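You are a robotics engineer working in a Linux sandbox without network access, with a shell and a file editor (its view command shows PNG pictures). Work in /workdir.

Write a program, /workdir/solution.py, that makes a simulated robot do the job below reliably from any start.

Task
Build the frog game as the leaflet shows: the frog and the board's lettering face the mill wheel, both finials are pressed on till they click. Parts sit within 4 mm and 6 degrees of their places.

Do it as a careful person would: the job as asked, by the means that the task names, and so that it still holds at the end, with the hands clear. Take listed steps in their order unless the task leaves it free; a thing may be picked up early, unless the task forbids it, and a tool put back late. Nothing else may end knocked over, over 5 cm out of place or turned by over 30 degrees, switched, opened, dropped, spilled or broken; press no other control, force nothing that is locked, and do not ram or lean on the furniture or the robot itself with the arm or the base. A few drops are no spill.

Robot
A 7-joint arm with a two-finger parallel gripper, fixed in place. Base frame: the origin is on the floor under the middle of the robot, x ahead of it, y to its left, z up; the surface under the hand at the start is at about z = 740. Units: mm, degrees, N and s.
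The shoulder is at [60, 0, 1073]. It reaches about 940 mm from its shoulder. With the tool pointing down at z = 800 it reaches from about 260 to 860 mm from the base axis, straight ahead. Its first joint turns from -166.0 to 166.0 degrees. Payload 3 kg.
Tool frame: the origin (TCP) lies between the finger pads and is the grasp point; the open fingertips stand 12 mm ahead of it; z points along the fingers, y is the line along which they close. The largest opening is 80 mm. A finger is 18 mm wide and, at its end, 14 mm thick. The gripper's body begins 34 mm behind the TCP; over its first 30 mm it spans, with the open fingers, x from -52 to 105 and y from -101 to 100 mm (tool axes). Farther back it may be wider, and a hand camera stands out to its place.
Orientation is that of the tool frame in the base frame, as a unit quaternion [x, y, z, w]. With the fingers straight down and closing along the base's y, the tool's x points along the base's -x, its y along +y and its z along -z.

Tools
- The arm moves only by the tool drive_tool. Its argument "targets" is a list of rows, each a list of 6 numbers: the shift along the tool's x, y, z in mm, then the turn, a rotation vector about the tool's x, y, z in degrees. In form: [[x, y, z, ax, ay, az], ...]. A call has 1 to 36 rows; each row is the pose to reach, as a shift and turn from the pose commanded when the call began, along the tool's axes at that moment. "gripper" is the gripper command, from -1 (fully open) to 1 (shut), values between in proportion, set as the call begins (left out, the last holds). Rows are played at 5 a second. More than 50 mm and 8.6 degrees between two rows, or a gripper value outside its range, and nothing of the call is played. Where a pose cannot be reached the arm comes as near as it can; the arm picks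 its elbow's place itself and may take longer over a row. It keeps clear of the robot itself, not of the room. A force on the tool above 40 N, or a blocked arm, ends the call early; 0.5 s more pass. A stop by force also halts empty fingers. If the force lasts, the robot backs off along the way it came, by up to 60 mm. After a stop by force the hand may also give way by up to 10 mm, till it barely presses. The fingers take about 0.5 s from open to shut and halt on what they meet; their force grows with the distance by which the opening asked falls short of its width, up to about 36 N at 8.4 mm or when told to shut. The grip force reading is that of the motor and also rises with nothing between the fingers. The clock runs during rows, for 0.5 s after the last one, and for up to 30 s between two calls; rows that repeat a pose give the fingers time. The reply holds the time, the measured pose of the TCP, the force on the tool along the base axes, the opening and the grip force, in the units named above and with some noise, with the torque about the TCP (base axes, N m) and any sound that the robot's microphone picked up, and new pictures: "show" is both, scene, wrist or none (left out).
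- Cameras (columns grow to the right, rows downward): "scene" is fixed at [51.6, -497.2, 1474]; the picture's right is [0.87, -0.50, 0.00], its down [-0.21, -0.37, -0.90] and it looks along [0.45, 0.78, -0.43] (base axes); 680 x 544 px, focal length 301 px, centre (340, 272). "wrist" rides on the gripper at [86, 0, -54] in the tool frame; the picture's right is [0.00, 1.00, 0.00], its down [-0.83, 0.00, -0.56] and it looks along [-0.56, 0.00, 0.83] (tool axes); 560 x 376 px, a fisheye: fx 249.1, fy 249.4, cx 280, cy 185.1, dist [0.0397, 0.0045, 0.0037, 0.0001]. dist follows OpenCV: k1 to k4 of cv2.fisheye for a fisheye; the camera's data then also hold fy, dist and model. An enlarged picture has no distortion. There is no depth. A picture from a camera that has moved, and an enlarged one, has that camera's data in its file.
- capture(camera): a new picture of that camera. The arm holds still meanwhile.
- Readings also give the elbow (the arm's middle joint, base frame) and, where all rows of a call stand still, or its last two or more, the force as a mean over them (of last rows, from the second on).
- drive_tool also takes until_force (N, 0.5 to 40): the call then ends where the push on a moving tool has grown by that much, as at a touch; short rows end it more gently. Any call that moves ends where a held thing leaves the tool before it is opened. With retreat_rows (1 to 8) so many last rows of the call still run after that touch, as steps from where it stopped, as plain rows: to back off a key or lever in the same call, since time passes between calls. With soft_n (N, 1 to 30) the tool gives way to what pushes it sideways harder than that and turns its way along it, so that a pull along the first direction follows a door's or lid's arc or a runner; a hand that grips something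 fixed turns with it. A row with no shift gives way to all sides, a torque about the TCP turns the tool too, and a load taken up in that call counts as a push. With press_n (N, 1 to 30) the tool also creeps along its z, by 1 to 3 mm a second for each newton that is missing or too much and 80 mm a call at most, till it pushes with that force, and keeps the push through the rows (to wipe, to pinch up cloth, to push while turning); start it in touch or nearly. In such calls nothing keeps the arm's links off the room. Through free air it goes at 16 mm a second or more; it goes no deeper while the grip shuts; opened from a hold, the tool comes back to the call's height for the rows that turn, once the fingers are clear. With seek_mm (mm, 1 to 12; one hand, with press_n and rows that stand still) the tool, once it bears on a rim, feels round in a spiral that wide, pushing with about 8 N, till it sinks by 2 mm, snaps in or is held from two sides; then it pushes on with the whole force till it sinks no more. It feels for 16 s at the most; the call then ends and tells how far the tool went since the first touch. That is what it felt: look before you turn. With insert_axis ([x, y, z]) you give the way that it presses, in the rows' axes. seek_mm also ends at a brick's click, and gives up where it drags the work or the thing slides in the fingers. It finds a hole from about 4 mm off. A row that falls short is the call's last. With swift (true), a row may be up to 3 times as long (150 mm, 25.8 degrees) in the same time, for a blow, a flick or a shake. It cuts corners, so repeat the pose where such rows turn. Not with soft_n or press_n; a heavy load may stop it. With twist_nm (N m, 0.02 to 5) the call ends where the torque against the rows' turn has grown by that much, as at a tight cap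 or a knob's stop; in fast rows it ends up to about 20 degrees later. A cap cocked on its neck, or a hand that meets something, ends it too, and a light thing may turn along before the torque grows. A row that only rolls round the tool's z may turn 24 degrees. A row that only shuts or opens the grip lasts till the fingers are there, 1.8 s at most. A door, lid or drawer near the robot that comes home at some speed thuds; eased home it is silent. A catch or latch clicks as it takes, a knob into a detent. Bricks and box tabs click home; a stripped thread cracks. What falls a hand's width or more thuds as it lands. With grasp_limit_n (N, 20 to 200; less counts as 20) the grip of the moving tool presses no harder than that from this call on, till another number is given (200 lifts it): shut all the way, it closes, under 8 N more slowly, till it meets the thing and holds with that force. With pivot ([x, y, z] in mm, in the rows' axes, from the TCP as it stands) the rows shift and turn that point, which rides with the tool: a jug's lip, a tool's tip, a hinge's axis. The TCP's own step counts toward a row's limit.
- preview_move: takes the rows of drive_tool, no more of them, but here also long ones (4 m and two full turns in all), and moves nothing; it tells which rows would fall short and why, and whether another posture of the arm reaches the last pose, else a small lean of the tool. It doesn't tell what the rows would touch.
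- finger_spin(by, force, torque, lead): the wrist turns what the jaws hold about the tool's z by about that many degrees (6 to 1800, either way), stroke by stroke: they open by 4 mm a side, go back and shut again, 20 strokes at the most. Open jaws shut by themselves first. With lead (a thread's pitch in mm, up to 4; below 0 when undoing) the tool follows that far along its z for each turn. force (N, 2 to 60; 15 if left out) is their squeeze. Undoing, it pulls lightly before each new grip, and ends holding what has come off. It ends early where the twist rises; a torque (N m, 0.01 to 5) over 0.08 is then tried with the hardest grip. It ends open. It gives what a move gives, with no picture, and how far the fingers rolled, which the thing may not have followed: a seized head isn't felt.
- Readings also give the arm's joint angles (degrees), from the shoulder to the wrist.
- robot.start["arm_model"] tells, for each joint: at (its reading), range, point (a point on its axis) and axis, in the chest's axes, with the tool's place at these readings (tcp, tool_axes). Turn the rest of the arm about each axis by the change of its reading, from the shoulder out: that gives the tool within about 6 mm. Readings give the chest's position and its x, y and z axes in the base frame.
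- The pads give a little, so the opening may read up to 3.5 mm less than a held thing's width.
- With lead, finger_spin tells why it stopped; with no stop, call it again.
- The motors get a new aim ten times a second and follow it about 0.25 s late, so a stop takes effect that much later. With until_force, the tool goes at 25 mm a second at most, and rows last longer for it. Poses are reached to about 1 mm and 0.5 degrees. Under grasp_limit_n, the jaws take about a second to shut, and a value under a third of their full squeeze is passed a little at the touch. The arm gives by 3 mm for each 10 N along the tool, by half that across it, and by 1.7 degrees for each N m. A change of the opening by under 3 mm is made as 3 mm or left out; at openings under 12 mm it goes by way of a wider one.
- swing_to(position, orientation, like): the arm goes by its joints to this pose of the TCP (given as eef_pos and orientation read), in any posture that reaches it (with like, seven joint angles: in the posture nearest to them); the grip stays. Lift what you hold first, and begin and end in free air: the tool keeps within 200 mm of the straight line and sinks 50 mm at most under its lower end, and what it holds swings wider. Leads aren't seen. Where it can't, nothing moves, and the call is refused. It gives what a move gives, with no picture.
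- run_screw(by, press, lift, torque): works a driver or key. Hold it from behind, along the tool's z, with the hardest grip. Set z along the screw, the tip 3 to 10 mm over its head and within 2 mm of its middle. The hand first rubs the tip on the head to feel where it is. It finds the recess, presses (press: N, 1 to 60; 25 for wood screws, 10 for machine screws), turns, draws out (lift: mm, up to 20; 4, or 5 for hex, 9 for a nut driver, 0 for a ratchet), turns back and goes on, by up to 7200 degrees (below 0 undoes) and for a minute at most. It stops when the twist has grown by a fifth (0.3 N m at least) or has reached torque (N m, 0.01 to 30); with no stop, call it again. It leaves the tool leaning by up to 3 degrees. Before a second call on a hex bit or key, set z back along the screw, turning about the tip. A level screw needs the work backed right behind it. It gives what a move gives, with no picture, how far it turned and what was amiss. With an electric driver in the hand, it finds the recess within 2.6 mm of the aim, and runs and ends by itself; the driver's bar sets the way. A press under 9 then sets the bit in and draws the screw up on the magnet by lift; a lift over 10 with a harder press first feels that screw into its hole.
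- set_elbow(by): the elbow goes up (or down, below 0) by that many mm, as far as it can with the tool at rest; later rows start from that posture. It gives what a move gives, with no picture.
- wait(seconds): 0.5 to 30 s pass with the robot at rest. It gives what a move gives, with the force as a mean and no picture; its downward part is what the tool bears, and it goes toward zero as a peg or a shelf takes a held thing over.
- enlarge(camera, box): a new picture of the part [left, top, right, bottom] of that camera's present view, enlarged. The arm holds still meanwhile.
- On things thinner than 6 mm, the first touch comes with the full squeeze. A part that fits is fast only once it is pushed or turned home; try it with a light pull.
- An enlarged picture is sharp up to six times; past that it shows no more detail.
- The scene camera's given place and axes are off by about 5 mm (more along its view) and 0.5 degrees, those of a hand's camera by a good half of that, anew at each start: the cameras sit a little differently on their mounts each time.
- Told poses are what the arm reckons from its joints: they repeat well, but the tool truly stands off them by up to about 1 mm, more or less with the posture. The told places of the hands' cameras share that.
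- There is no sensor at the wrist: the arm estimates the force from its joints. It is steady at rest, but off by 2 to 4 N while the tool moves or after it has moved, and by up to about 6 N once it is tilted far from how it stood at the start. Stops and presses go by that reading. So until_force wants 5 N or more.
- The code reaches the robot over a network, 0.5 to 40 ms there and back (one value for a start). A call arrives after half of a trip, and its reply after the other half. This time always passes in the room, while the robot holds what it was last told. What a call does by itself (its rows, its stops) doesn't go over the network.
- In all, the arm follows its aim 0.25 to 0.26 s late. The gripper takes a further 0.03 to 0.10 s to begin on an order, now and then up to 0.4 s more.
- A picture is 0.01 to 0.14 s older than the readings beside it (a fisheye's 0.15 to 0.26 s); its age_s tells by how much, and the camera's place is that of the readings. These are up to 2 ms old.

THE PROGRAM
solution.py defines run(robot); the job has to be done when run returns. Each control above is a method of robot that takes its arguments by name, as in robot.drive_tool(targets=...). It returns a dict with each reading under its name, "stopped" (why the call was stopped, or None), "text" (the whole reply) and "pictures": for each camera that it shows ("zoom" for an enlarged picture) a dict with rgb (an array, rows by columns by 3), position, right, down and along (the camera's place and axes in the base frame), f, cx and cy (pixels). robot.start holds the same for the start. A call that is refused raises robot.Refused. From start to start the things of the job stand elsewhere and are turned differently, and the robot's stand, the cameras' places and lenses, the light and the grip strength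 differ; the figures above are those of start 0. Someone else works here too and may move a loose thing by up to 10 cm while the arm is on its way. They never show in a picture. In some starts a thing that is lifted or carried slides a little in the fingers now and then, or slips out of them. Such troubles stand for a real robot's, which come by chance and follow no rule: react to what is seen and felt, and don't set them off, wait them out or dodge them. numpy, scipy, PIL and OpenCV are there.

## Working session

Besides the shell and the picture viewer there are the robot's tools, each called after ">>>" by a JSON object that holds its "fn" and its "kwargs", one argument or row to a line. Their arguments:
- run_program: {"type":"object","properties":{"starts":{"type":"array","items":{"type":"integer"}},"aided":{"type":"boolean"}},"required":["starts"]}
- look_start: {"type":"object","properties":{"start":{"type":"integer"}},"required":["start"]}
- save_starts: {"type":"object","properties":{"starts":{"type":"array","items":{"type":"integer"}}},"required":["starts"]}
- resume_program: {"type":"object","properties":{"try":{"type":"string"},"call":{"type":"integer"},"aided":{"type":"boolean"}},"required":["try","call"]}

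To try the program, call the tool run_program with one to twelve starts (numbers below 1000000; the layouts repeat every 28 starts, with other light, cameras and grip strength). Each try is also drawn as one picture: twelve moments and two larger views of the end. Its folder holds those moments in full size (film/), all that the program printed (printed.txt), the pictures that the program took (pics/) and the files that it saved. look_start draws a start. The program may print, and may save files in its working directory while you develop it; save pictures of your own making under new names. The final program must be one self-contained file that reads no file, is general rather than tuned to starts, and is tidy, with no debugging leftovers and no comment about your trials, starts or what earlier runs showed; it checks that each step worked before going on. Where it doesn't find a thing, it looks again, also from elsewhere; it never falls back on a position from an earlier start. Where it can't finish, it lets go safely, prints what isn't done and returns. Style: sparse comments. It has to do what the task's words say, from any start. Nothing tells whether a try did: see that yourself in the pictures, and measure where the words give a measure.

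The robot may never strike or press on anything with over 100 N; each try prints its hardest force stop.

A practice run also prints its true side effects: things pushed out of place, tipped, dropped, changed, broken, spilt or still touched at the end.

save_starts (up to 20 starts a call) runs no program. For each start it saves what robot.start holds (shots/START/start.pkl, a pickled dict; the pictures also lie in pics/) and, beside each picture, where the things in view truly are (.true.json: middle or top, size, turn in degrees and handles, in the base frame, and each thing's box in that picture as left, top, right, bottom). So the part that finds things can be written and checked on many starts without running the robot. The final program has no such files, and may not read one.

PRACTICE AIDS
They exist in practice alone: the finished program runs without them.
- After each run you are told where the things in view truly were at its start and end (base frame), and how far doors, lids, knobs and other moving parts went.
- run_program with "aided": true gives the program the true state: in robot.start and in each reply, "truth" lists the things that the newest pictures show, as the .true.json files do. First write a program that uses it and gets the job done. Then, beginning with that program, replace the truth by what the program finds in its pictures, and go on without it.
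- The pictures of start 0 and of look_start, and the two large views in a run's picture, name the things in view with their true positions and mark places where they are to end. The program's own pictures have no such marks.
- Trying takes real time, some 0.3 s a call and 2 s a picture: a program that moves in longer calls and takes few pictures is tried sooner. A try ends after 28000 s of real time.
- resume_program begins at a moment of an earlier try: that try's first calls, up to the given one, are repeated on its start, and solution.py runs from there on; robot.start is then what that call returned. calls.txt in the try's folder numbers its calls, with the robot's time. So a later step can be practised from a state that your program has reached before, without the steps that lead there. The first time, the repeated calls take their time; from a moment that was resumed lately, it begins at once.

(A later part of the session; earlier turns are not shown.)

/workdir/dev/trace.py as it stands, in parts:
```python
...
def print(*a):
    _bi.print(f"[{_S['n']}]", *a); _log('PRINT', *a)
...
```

```bash
cd /workdir && sed -n 331,700p src/g_build.py; cat dev/trace.py dev/res.py
```

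```text
        scene.measure_held(part, place.stand)
        if apart(inv(gripped), inv(part.local))[0] > 7 and not fallen and part.regrips < 3:
            part.regrips += 1
            arm.drive(start, 3, until_force=7)
            self.release(part, place)
            part.lose()
            raise Trouble("it slid in the fingers")

    def release(self, part, place):
        """Lets go and backs off; farther from a part that is left to tip onto its base."""
        arm = self.arm
        arm.set_gap(arm.gap + 10)
        part.put(place.settled(part.model), place.stand)
        back = arm.pose @ shift(z=-8 - angle(part.pose[:3, 2], place.pose[:3, 2]))
        self.must(arm.follow(line(arm.pose, back, 9) + line(back, raised(arm.pose, HOVER), 15)))

    def lower(self, aim, depth):
        """Lines up over a place and goes down till the part bears on something."""
        arm = self.arm
        if arm.settle(aim, depth + np.array([9, 5.5, 2.5])):
            way = [arm.pose]
            for height, step in ((max(depth - 5, 1), 1), (np.clip(depth - 5, 1, 12), 5), (-5, 1.5)):
                way += line(way[-1], raised(aim, height), step)
            arm.follow(way[1:], until_force=7)
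        self.must(True)

    def show(self, part):
        """Holds the part where the fixed camera sees it from the side, and measures it there."""
        arm, scene = self.arm, self.scene
        spots = [arm.pose[:3, 3], *(t.middle for t in scene.known() if t.kind in (TABLE, RACK, HOLDER)), *scene.clearings(part)]
        poses = [self.aloft(shift(*p[:2]) @ rz(a) @ shift(*-arm.pose[:3, 3]) @ arm.pose) for p in spots for a in range(0, 360, 30)]
        joints, costs = self.kinematics.inverse(poses)
        for k in np.flatnonzero(np.isfinite(costs)):
            arm.fixed.screens = arm.body(poses[k], joints[k])
            costs[k] += norm(joints[k] - arm.joints) / 100 - 12 * min(scene.exposure(part, poses[k], arm.fixed), 0.4)
        self.carry(poses[np.argmin(costs)])
        scene.measure_held(part)

    def line_up(self, part, place, shown):
        """Brings the held part over the place and measures both. False if the move has to be planned anew."""
        arm, scene, before = self.arm, self.scene, part.local
        if apart(raised(place.pose, place.depth), part.pose)[0] > 30:
            self.carry(raised(place.pose @ inv(part.local), place.depth + 32))
            if scene.refresh():
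                return False
        self.must(arm.drive(raised(place.pose @ inv(part.local), place.depth + 26), 12))
        if place.stand:
            scene.measure_stand(place.stand, arm.zoom(apply(place.pose, [0, 0, min(place.depth - 20, 0)]), 70))
        if not scene.measure_held(part, place.stand) and not shown:
            self.show(part)
            return apart(before, part.local)[1] < 8 and self.line_up(part, place, True)
        return apart(before, part.local)[1] < 8

    def lodge(self, part, place):
        arm, clicks = self.arm, self.arm.clicks
        for attempt, offset in enumerate([(0, 0), (0, 0), (1.5, 0), (-1.5, 0), (0, 1.5), (0, -1.5)]):
            if not self.line_up(part, place, attempt > 0):
                return
            self.lower(place.pose @ shift(*offset) @ inv(part.local), place.depth)
            if abs(part.pose[2, 3] - place.pose[2, 3]) < (6 if part.kind in (HOOP, POST) else 3.2):
                part.clicked, part.detour = arm.clicks > clicks, False
                return self.release(part, part.seat if place.stand is part.seat.stand else place)
            self.must(arm.rise(place.pose[2, 3] + place.depth + 20 - part.pose[2, 3], 8))
            if attempt % 3 == 0 and part.kind not in (FROG, WHEEL, FINIAL):
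                before = part.local
                self.show(part)
                if apart(before, part.local)[1] > 8:
                    raise Trouble("it turned in the fingers")
        part.detour, self.upset = not part.detour, True
        raise Trouble("it doesn't go into its place")

    def ways_out(self, part):
        """Level shifts along which a part can slide, first those after which it can be gripped."""
        scene, model, pose = self.scene, part.model, part.pose
        others = [(m, T, min(distance(model, pose, m, T, 3), 3) - 2) for m, T in scene.screens(part)]
        ways = []
        for direction in apply(rz(heading(pose[:3, 2])), circle(1, 4 if part.kind is FINIAL else 16)):
            for length in range(10, 151, 10):
                way = length * direction
                if scene.inland(part.middle + way) < min(scene.inland(part.middle), 0) - 1:
                    break
                if any(distance(model, shift(*way) @ pose, m, T, 3) < least for m, T, least in others):
                    break
                ways += [way] * (length in (20, 40, 70, 110, 150))

        def gain(way):
            end = part.middle + way
            return min(scene.elbow_room(part, end), 120) - 0.25 * norm(way) - max(0, norm(end[:2]) - 800)

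        halfway = []
        for way in sorted(ways, key=gain, reverse=True)[:16]:
            if next(self.holds(part, levelled(model, shift(*way) @ pose, scene.floor(part.middle + way))), None):
                yield way
            elif gain(way) > gain(0 * way):
                halfway.append(way)
        yield from halfway

    def pushes(self, part, ahead):
        """Tool poses and joint angles that put one finger of the open hand behind the part, best first."""
        things, points = self.scene.screens(), apply(part.pose, part.model.wire) - part.middle
        lane = points[abs(points @ np.cross(EZ, ahead)) < 14]
        rear = lane[lane @ ahead < (lane @ ahead).min() + 6]
        tip = part.middle + ((rear @ ahead).min() - 12) * ahead + max(rear[:, 2].max() - 5, points[:, 2].min() + 6) * EZ
        turns = list(itertools.product(range(0, 360, 10), range(-40, 41, 8), range(-16, 17, 8), SIDES))
        poses = [shift(*tip) @ rz(a) @ DOWN @ ry(tilt) @ rx(roll) @ shift(0, 47 * side, -12) for a, tilt, roll, side in turns]
        joints, costs = self.effort(poses, HOVER)
        costs += [abs(tilt) / 30 + abs(roll) / 16 - 3 * side * T[:3, 1] @ ahead for T, (_, tilt, roll, side) in zip(poses, turns)]
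        free = ((costs[k] + 3 * cost, k) for k in np.argsort(costs)[:np.isfinite(costs).sum()]
                if (cost := self.crowding(poses[k], joints[k], 80, things, -1)) < np.inf)
        return [(poses[k], joints[k]) for _, k in sorted(itertools.islice(free, 30))]

    def plan_nudge(self, part):
        """A tool pose relative to the part's middle, and the shift by which to push from there."""
        pushes = lru_cache(maxsize=None)(lambda *ahead: self.pushes(part, np.array(ahead)))
        others = self.scene.screens(part)
        for way in self.ways_out(part):
            for start, joints in pushes(*unit(way).round(4)):
                path = line(start, shift(*way + 5 * unit(way)) @ start, 15)
                checks = zip(path, *self.kinematics.inverse(path, joints))
                if all(cost + self.crowding(T, q, 80, others, -1) < np.inf for T, q, cost in checks):
                    return shift(*-part.middle) @ start, way + 5 * unit(way)

    def nudge(self, part):
        """Pushes a part that can't be gripped where it is."""
        for T in self.vantages(part.middle, ((0, 20), (180, 25), (0, 10), (90, 10), (-90, 10), (0, 0)))[:1]:
            self.travel(T)
            if not self.scene.measure(part):
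                return
        arm, plan = self.arm, self.plan_nudge(part)
        if plan is None:
            part.lose()
            raise Impasse("there is no way to get at it")
        behind, way = plan
        self.travel(shift(*part.middle) @ behind)
        self.must(arm.drive(shift(*part.middle + HOVER * EZ) @ behind, 12, gripper=-1))
        if not self.scene.measure(part):
            return
        self.must(arm.settle(shift(*part.middle) @ behind, (35, 4, 0)))
        start = arm.pose
        arm.drive(shift(*way) @ start, 3, until_force=16 if part.kind is FROG else 9)
        part.put(arm.pose @ inv(start) @ part.pose)
        part.lose()
        self.must(arm.drive(shift(*-4 * unit(way)) @ arm.pose, 3) and arm.drive(self.aloft(arm.pose), 15))

    def press(self, part):
        """Pushes a finial down with the shut fingertips till it clicks."""
        arm, scene, clicks = self.arm, self.scene, self.arm.clicks
        crown = apply(part.pose, [0, 0, 34])
        poses = [shift(*crown) @ rz(heading(crown)) @ ry(-lean) @ rz(a) @ DOWN @ shift(z=-12)
                 for lean in (0, 8, 16) for a in range(0, 360, 30)]
        joints, costs = self.effort(poses, 60)
        costs += [angle(T[:3, 2], -EZ) / 5 + self.crowding(T, q, 0, scene.screens(part)) for T, q in zip(poses, joints)]
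        touch = inv(part.pose) @ poses[np.argmin(costs)]
        self.travel(part.pose @ touch)
        if scene.refresh():
            return
        arm.set_gap(0)
        self.must(arm.settle(part.pose @ touch, (20, 12)))
        rest = arm.push
        arm.drive(raised(part.pose @ touch, -5), 2, until_force=12)
        for _ in range(12):
            if arm.clicks > clicks or arm.push - rest > 30 or not arm.rise(-2.5, 1.5):
                break
        part.clicked = arm.clicks > clicks
        self.must(arm.rise(HOVER + 10, 10))
        if not part.clicked:
            raise Trouble("it did not click")

    def inspect(self, parts, here):
        """Makes sure that parts sit in their seats, looking from other sides at those in doubt."""
        scene, table = self.scene, self.scene.table
        trust = {part: here and scene.confirm(part, scene.close_ups(part)) for part in parts}
        front = heading(table.pose[:3, 1]) - heading(table.middle - self.kinematics.shoulder)
        for turn in (0, 70, -70, 140, -140):
            if doubtful := [part for part in parts if trust[part] < 1]:
                choices = [(front + turn + a, tilt) for a in (0, 25, -25) for tilt in (0, 12, -12)]
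                for T in self.vantages(np.mean([part.middle for part in doubtful], axis=0), choices, 1130)[:1]:
                    self.travel(T)
                    scene.refresh()
                    scene.measure_stand(table, self.arm.zoom(table.middle, 190))
                    for part in doubtful:
                        trust[part] += scene.confirm(part, scene.close_ups(part))
        for part in [part for part in reversed(parts) if trust[part] < 1]:
            print(f"{part.name}: it is not in its place")
            part.lose()

    def advance(self, part):
        """Takes the next step toward seating the part."""
        scene = self.scene
        self.find(part)
        if self.upset and not scene.held():
            return self.review()
        if part.seated:
            return part.done or self.press(part)
        if part.kind is BACK and not part.read:
            return self.read_board(part)
        pose = None if part is scene.held() else part.pose
        move = self.route(part, pose) if pose is None or next(self.holds(part, pose), None) else None
        if move is None and pose is not None:
            return self.nudge(part)
        move = move or self.plan(part, scene.stopovers(part))
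        if move is None:
            raise Impasse("there is no place to put it")
        if pose is not None:
            part.bound_for = [move.place] * (move.place.stand is not part.seat.stand)
            return self.pick(part, move.grip)
        self.lodge(part, move.place)
        if part.seated:
            self.inspect([part], here=True)

    def persist(self, name, step):
        """Repeats a step till it reports success, unless it goes wrong too often."""
        troubles = 0
        for _ in range(30):
            if troubles > 7 or time.process_time() > self.deadline:
                break
            try:
                if step():
                    return True
            except (Trouble, ValueError, self.arm.robot.Refused) as trouble:
                print(f"{name}: {trouble}")
                troubles += getattr(trouble, "weight", 1)
        return False

    def work_on(self, part, done):
        def step():
            self.find(*self.scene.fixtures)
            if not done():
                self.advance(part)
            return done()

        return self.persist(part.name, step)

    def put_aside(self, part):
        part.detour = True
        self.work_on(part, lambda: not part.detour)
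        self.let_go()

    def fetch_finials(self, part):
        """Brings in finials that would be out of reach once this part and those after it stand."""
        scene = self.scene
        built = {p: p.seat.pose for p in scene.parts if p.kind is not FINIAL}
        for finial in [p for p in scene.known() if p.kind is FINIAL and not p.seated]:
            posts = [p for p in scene.parts if p.carrier is scene.holder]
            now, later = self.access(finial, {}), self.access(finial, built)
            if now == later == np.inf and self.access(finial, dict.fromkeys(posts)) < np.inf:
                if self.access(finial, {part: built[part]}) < np.inf:
                    continue
                for post in posts:
                    if self.access(finial, {}) == np.inf:
                        self.put_aside(post)
            if later >= now + 4:
                self.put_aside(finial)

    def install(self, part):
        if part.pose is not None and not part.seated:
            self.share_seats(part)
        if part.kind in (POST, BACK):
            self.fetch_finials(part)
        return self.work_on(part, lambda: self.scene.due() is not part)

    def let_go(self):
        """Sets down what the hand still holds."""
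        arm, part = self.arm, self.scene.held()
        if part:
            poses = [shift(*p - part.middle) @ raised(arm.pose, part.middle[2] - bottom(part.model, part.pose))
                     for p in self.scene.clearings(part)]
            for T, joints, cost in zip(poses, *self.effort(poses, HOVER)):
                if cost + self.crowding(T, joints, 80, self.scene.screens(part)) < np.inf:
                    with suppress(Trouble, arm.robot.Refused):
                        self.carry(raised(T, 30))
                        break
        if self.scene.held():
            arm.drive(raised(arm.pose, BENCH_Z - 5 - bottom(part.model, part.pose)), 3, until_force=7)
            arm.set_gap(arm.gap + 15)
            part.lose()
            arm.rise(HOVER, 15)

    def review(self):
        """Checks all that is built so far."""
        self.find(self.scene.table)
        self.inspect([part for part in self.scene.parts if part.seated], here=False)
        self.upset = False
        return True

    def build(self):
        scene = self.scene
        if self.persist("survey", self.survey):
            for _ in range(2 * len(scene.parts)):
                if not self.install(scene.due()):
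                    break
                if not scene.due():
                    self.persist("last look", self.review)
                if not scene.due():
                    break

    def finish(self):
        self.let_go()
        self.arm.drive(self.aloft(self.arm.pose))
        self.arm.set_gap(80)
        missing = [part.name for part in self.scene.parts if not part.done]
        print(f"Not done: {', '.join(missing)}." if missing else "The frog game is built.")


def run(robot):
    builder = Builder(robot)
    try:
        builder.build()
    finally:
        builder.finish()


# ================= practice-only tracing
import pickle as _pk, time as _tm, traceback as _tb, sys as _sys, builtins as _bi, os as _os
np.set_printoptions(precision=2, suppress=True, linewidth=200)
_S = dict(n=0, t=0, k=0, truth=[], b=None, depth=0, f=None, quiet=0, fits=[])
def _log(*a):
    if _S['f'] is None: _S['f'] = open('log.txt', 'w')
    _bi.print(*a, file=_S['f'], flush=True)
def print(*a):
    _bi.print(f"[{_S['n']}]", *a); _log('PRINT', *a)
class _Robot:
    def __init__(s, r): s.r = r; s.start = r.start; s.Refused = r.Refused
    def __getattr__(s, name):
        def call(**kw):
            try: r = getattr(s.r, name)(**kw)
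            except s.r.Refused as e:
                _log('  REFUSED', name, e); raise
            _S['n'] += 1
            if r.get('truth'): _S['truth'] = r['truth']
            if 'eef_pos' in r:
                _S['t'] = r['time']
                o = {k: (round(v, 2) if isinstance(v, float) else v) for k, v in kw.items() if k not in ('targets', 'position', 'orientation', 'like')}
                snd = ['sound', r['heard']] if 'heard' in r else []
                _log(f"  #{_S['n']} {r['time']:.0f}s {name[:5]}", len(kw.get('targets', [])), o, r['eef_pos'], 'F', r['wrist_force'], 'g', r['finger_gap'], r['stopped'] or '', *snd)
            return r
        return call
def _overlay(view, m, T, screens):
    im = view.lens['rgb'].copy()
    i, o = visible_edges(m, T, view, screens)
    for u, oo in zip(view.project(apply(T, m.points[i])), o):
        cv2.circle(im, (int(u[0] * 16), int(u[1] * 16)), 12, (0, 255, 255) if oo else (0, 0, 255), -1, cv2.LINE_AA, 4)
    return im
def _name(m):
    return next((k.name for k in (TABLE, RACK, HOLDER, LEAFLET, FROG, WHEEL, HOOP, POST, BACK, SIDE, FINIAL) if k.model is m), 'stand')
def _report(tag, model, guess, f, views, screens, pivot=None):
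    if f.pose is None: _log(' ', tag, _name(model), 'none'); return
    _S['k'] += 1
    P = shift(*apply(f.pose, model.middle)) if pivot is None else pivot
    c = apply(f.pose, model.middle)
    tr = min([t for t in _S['truth'] if t['name'] == _name(model)], key=lambda t: norm(t['centre'] - c), default='')
    if tr: tr = f"{(tr['centre'] - c).round(1)} {tr['yaw']:.0f}/{tr.get('tilt')}"
    _log(f"  FIT{_S['k']} {tag} {_name(model)} q={f.quality:.2f}/{f.merit:.2f} n={f.count}", c.round(), f"{heading(f.pose[:3, 2 * (model is FINIAL.model)]):.0f}/{angle(f.pose[:3, 2], EZ):.0f}", 'd', '' if guess is None else untwist(inv(P) @ f.pose @ inv(guess) @ P).round(1), 'tr', tr)
    ims = [_overlay(v, model, f.pose, screens) for v in views]
    cv2.imwrite(f"f{_S['k']:03d}.jpg", np.hstack([cv2.resize(i, (i.shape[1] * 440 // i.shape[0], 440), interpolation=cv2.INTER_AREA) for i in ims])[..., ::-1], [1, 80])
    b = _S['b']
    _pk.dump(dict(tag=tag, name=_name(model), guess=guess, pose=f.pose, T=b.arm.pose, gap=b.arm.gap, error=b.arm.camera.error, call=_S['n'],
                  things=[(t.name, t.pose) for t in b.scene.fixtures + b.scene.parts],
                  truth=_S['truth'], joints=b.arm.joints, gripped=b.scene.held() and b.scene.held().gripped, views=[dict(v.lens, error=v.camera.error, fixed=v.camera is not b.arm.camera, screens=[T for _, T in v.screens], rgb=cv2.imencode('.jpg', v.lens['rgb'][..., ::-1], [1, 96, cv2.IMWRITE_JPEG_SAMPLING_FACTOR, cv2.IMWRITE_JPEG_SAMPLING_FACTOR_444])[1]) for v in views]), open(f"f{_S['k']:03d}.pkl", 'wb'))
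_fit, _search = fit, search
def fit(model, guess, views, sigma, screens=(), pivot=None, **kw):
    f = _fit(model, guess, views, sigma, screens, pivot, **kw)
    tag = _sys._getframe(1).f_code.co_name
    _S['fits'].append((f, views, screens, model))
    if tag == 'refresh' and (f.merit > .3 or f.count <= 30) or tag == 'align' and sigma[0] < 1: _log('  ok', _name(model), f'{f.quality:.2f}', f.count, np.array(apart(guess, f.pose)))
    elif not _S['quiet']: _report(tag, model, guess, f, views, screens, pivot)
    return f
def search(model, rests, radius, views, screens, *a):
    _S['quiet'] += 1; f = _search(model, rests, radius, views, screens, *a); _S['quiet'] -= 1
    _report('search', model, None, f, views, screens)
    return f
def _multi(name):
    fn = getattr(Scene, name)
    def w(self, part, *a):
        g = part.pose; _S['fits'] = []; _S['quiet'] += 1
        try: r = fn(self, part, *a)
        finally: _S['quiet'] -= 1
        F = _S['fits']
        F = [f for f in F if f[3] is part.model]
        f = max(F, key=lambda f: f[0].merit) if name == 'confirm' else min(F, key=lambda f: sum(apart(f[0].pose, part.pose)))
        _report(name, part.model, g, *f[:3], None if name == 'confirm' else self.arm.pose)
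        if name == 'confirm' and r < 1: _log('UNCONFIRMED', r)
        if name != 'confirm' and f is not F[0]: _log(f'SLID from {F[0][0].merit:.2f} n={F[0][0].count}', r)
        return r
    setattr(Scene, name, w)
_bo = best_of
def best_of(model, poses, views, screens):
    _S['quiet'] += 1; f = _bo(model, poses, views, screens); _S['quiet'] -= 1
    _report('best_of', model, None, f, views, screens); _S['fits'] = []
    return f
_multi('confirm'); _multi('measure_held')
_cal = calibrate
def calibrate(camera, *a, **k):
    r = _cal(camera, *a, **k); _log('CAL', untwist(camera.error), r[0][:3, 3], r[1]); return r
def _wrap(cls, name):
    fn = getattr(cls, name, None)
    if fn is None: return
    def w(self, *a, **k):
        if cls is Builder: _S['b'] = self
        pass
        _log(name.upper(), *[x.name for x in a if isinstance(x, Thing)]); t = _tm.process_time()
        r = fn(self, *a, **k)
        if name == 'route': _log('  ->', None if r is None else (round(float(r.cost), 1), r.grip.pose[:3, 3].round(1), r.grip.pose[:3, 2], r.grip.pose[:3, 0].round(), r.grip.opening, r.place.stand and r.place.stand.name, r.place.pose[:3, 3].round()), f'{_tm.process_time() - t:.1f}s')
        return r
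    setattr(cls, name, w)
for _n in 'build look_in_slots look_for_news look_by_colour route pick lodge press inspect survey show nudge read_board let_go put_aside'.split(): _wrap(Builder, _n)
_settle = Arm.settle
def _s(self, goal, heights):
    r = _settle(self, goal, heights); _log('  settled', self.pose[:3, 3] - goal[:3, 3], untwist(inv(goal) @ self.pose)[3:], 'goal', goal[:3, 3], 'q', self.joints.round(0)); return r
Arm.settle = _s
_run = run
def run(robot):
    t = _tm.time()
    try: _run(_Robot(robot))
    except Exception: _log(_tb.format_exc()); print(_tb.format_exc()[-120:])
    print(f"end {_S['t']:.0f}s real {_tm.time() - t:.0f}s cpu {_tm.process_time():.0f}s")
import sys,re,glob
for d in sys.argv[1:]:
    L=open(d+'/log.txt').read().split('\n')
    out=[];cur=None
    for l in L:
        if l.startswith('LODGE'): out.append([l[6:8],0,''])
        elif out and "'until_force': 7" in l: out[-1][1]+=1
        elif out and l.startswith('SLID'): out[-1][2]+='s'
        elif out and l.startswith('UNCONF'): out[-1][2]+='u'
    print(d.split('/')[-1],' '.join(f'{a}{b}{c}' for a,b,c in out))
    for l in open(d+'/printed.txt'): print('    ',l.rstrip()[:170])
```

```bash
cd /workdir && cat dev/ed.py && awk 'length>120 {print FILENAME":"FNR": "length}' src/*.py | wc -l && awk 'length>120 {print FILENAME":"FNR":"$0}' src/*.py | sed 's/src\///' | cut -c1-175; which black yapf autopep8 ruff; python3 -c "import black" 2>&1
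```

```text
import re,glob
def _f(k): return glob.glob(f'/workdir/src/{k}_*.py')[0] if len(k)==1 else '/workdir/'+k
def rep(k,a,b,n=1):
    s=open(_f(k)).read()
    assert s.count(a)==n or (n==0 and a in s),(k,a,s.count(a))
    open(_f(k),'w').write(s.replace(a,b))
def fn(k,name,text):
    """replace a def (top level or method) by text"""
    s=open(_f(k)).read()
    ms=list(re.finditer(r'^( *)def '+name+r'\(',s,re.M));assert len(ms)==1,(name,len(ms))
    m=ms[0];ind=len(m[1])
    e=re.compile(r'\n+ {0,%d}[^ \n]'%ind).search(s,m.end())
    end=e.start() if e else len(s.rstrip('\n'))
    start=m.start()
    if not text.strip(): start=len(s[:start].rstrip('\n'))
    open(_f(k),'w').write(s[:start]+text.strip('\n')+s[end:])
41
a_geometry.py:189:            rise[near] = np.where(np.where(rate < 0, t, -np.inf).max(1) < leave, np.maximum(rise[near], leave), rise[near])
b_parts.py:74:    return Model([prism([(s * x, z) for s in SIDES for x, z in half], 1, (-4, 4), "green")], rim(stripe, -EY, "green"), 2)
b_parts.py:93:    blocks = [box((x + s * 5, x + s * 13), (y - 10, y + 10), (8, 26)) for x in (-52, 0, 52) for s in SIDES for y in (-55, 55)]
b_parts.py:106:        for outline in (((0, 12), (14, 12), (14, -10), (0, -10)), ((8, -10), (15, -10), (28, -26), (28, -36), (12, -36))):
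b_parts.py:173:BACK_GRIPS = grips(8, [(0, 0, 99), (-50, 0, 94), (50, 0, 94), (-95, 0, 83), (95, 0, 83)], [0], range(0, 41, 8), leans=(0, 4))
b_parts.py:175:BACK_RIM = grips(8, [(0, 0, 101), (0, 0, 16)] + [(s * x, 0, z) for x, z in ((55, 94), (109, 78), (109, 16), (55, 16)) for s in SIDES],
b_parts.py:181:                 for g in lying(rx(-90), grips(height, [(0, height / 2, -y)], [0], ASLANT, (0, 14), back=3, cost=3, play=12))])
b_parts.py:228:             [rz(a) @ rx(b) for b in (0, -10, 10, -20, 20) for a in (0, 180)], [rx(a) for a in range(0, 360, 90)], EIGHT_WAYS[:4])
b_parts.py:237:FINIAL = Kind("finial", finial_model(), ("red", 27, 14, 14), (ry(90), SAME), FINIAL_GRIPS, [rz(a) for a in range(0, 360, 15)],
c_vision.py:210:    good, merit, count = (off < 1) & (weights > 0) & (coloured > 0.3), np.sqrt(weights) / (1 + 4 * off ** 2), outline.sum()
c_vision.py:263:            merit = change / (change + 8 + 0.15 * inner.mean(2)) * (0.1 + bounding(inner, outer, model.colours[index])[1])
c_vision.py:290:    return fit(model, rank(model, [T], depths, views, screens, 3)[0][1], views, sigma, screens, reaches=(8, 5, 3, 2, 1, 0.6))
c_vision.py:300:    fits = [fit(model, T, views[:1], sigma, screens, reaches=(2 * step, 1.5 * step, step, 2, 1, 0.6)) for _, T in ranked]
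c_vision.py:375:                            for turn in (rx, ry, rz) for a in angles] for angles in ((0, 180), (-40, -20, -8, 8, 20, 40)))
e_arm.py:44:                self.note(self.robot.swing_to(position=way[-1][:3, 3].tolist(), orientation=quaternion.tolist(), like=q.tolist()))
e_arm.py:95:        links = [(ROD, shift(*a) @ onto(EZ, b - a) @ shift(z=-r) @ np.diag([r, r, norm(b - a) + 2 * r, 1])) for a, b, r in rods]
f_scene.py:59:        self.table, self.rack, self.holder, self.leaflet = self.fixtures = [Thing(k) for k in (TABLE, RACK, HOLDER, LEAFLET)]
f_scene.py:146:                view = self.arm.view() if thing in self.fixtures else self.arm.zoom(point + 15 * EZ, model.radius + reach + 15)
f_scene.py:147:                found = search(model, [shift(*point) @ resting(model, turn) for turn in thing.kind.lies], reach, [view], screens)
f_scene.py:189:        return all(norm(apply(pose, thing.model.middle) - t.middle) > 12 for t in self.known(thing) if t.kind is thing.kind)
f_scene.py:200:            if not (thing.carrier or self.is_empty(thing) or thing.fallen) and angle(view.pose[:3, 3] - thing.middle, EZ) < 55:
f_scene.py:203:                    moved |= self.spot(thing, thing.middle, 150 + model.radius, SURE) and apart(before, thing.pose)[0] > 4
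f_scene.py:241:        best = max((fit(model, T, views, loose, screens, pivot) for _, T in [(0, part.pose), *slid[:5]]), key=lambda f: f.evidence)
f_scene.py:270:        found = max((fit(part.model, seat @ spin, views, (1, 1, 1, 3, 3, 3), screens) for spin in spins), key=lambda f: f.merit)
f_scene.py:273:        if found.merit < part.kind.faintest or off > 3.5 or any(angle(found.pose[:3, k], seat[:3, k]) > 5 for k in axes):
f_scene.py:307:        places = [Place(None, shift(*p) @ T, 0, 3 + 0.1 * top(part.model, T)) for p in self.clearings(part) for T in rests]
f_scene.py:317:        return KDTree(np.vstack([apply(T, model.wire)[:, :2] for model, T in self.screens(part)])).query(points[..., :2])[0]
f_scene.py:322:        body = np.vstack([hand_model(round(self.arm.gap)).wire[::5], *([apply(part.local, part.model.wire[::2])] if part else [])])
f_scene.py:329:        return np.array([bottom(hand, T) - BENCH_Z, *(distance(hand, T, *thing, limit) for thing in things)]).clip(None, limit)
g_build.py:69:            path = [frame((1 - s) * start[:3, 3] + s * goal[:3, 3], T[:3, :3]) for s, T in zip(np.linspace(0, 1, 41), turns)]
g_build.py:101:        for T in self.vantages(target, ((0, 5), (90, 5), (180, 15), (-90, 5), (180, 28), (0, 20), (45, 20), (-45, 20)))[:3]:
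g_build.py:143:        sweep = [apply(rz(heading(middle) + a), [r, 0, BENCH_Z]) for a, r in ((0, 680), (-28, 680), (25, 700), (-50, 560))]
g_build.py:145:            for T in self.vantages(target, ((0, 10), (180, 25), (90, 10), (-90, 10), (0, -10)))[:4 if target is thing.hint else 2]:
g_build.py:174:                    self.lookouts += self.vantages(apply(rz(a + b), [radius, 0, BENCH_Z]), [(turn, 15), (turn - 25, 15), (turn + 25, 15)])[:1]
g_build.py:219:        return joints, cost + self.kinematics.inverse(list(map(raised, poses, np.broadcast_to(lift, len(poses)))), joints)[1]
g_build.py:248:                    cost = costs[k] + (short - least) / 3 + self.crowding(grip.at(pose), joints[k], grip.opening, [*others, (part.model, pose)])
g_build.py:260:            pairs = [(g, p, T) for p in places for g in batch if (T := p.pose @ g.pose)[2, 2] < -0.45 and abs(T[2, 1]) < 0.6]
g_build.py:360:        spots = [arm.pose[:3, 3], *(t.middle for t in scene.known() if t.kind in (TABLE, RACK, HOLDER)), *scene.clearings(part)]
g_build.py:361:        poses = [self.aloft(shift(*p[:2]) @ rz(a) @ shift(*-arm.pose[:3, 3]) @ arm.pose) for p in spots for a in range(0, 360, 30)]
g_build.py:435:        poses = [shift(*tip) @ rz(a) @ DOWN @ ry(tilt) @ rx(roll) @ shift(0, 47 * side, -12) for a, tilt, roll, side in turns]
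g_build.py:437:        costs += [abs(tilt) / 30 + abs(roll) / 16 - 3 * side * T[:3, 1] @ ahead for T, (_, tilt, roll, side) in zip(poses, turns)]
Traceback (most recent call last):
  File "<string>", line 1, in <module>
    import black
ModuleNotFoundError: No module named 'black'which: no black in (/usr/local/sbin:/usr/local/bin:/usr/sbin:/usr/bin:/sbin:/bin)
which: no yapf in (/usr/local/sbin:/usr/local/bin:/usr/sbin:/usr/bin:/sbin:/bin)
which: no autopep8 in (/usr/local/sbin:/usr/local/bin:/usr/sbin:/usr/bin:/sbin:/bin)
which: no ruff in (/usr/local/sbin:/usr/local/bin:/usr/sbin:/usr/bin:/sbin:/bin)
```

```bash
cd /workdir && cat src/[a-z]_*.py > /tmp/all.py && python3 - <<'E'
import ast,re,collections
s=open('/tmp/all.py').read()
t=ast.parse(s)
names=collections.Counter(re.findall(r'[A-Za-z_]\w*',s))
for n in ast.walk(t):
    if isinstance(n,(ast.FunctionDef,ast.ClassDef)) and names[n.name]<2: print('unused def',n.name)
    if isinstance(n,ast.alias) and names[(n.asname or n.name)]<2: print('unused import',n.name)
    if isinstance(n,ast.Name) and isinstance(n.ctx,ast.Store) and names[n.id]<2: print('unused name',n.id)
    if isinstance(n,ast.Attribute) and isinstance(n.ctx,ast.Store):
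        if not any(isinstance(m,ast.Attribute) and m.attr==n.attr and isinstance(m.ctx,ast.Load) for m in ast.walk(t)): print('attr never read',n.attr)
for f in ast.walk(t):
    if isinstance(f,ast.FunctionDef):
        st={n.id for n in ast.walk(f) if isinstance(n,ast.Name) and isinstance(n.ctx,ast.Store)}|{a.arg for a in f.args.args}
        ld={n.id for n in ast.walk(f) if isinstance(n,ast.Name) and isinstance(n.ctx,ast.Load)}
        u=st-ld-{'_','self'}
        if u: print(f.name,'unused locals',u)
E
```

```text
unused def run
unused name quality
```

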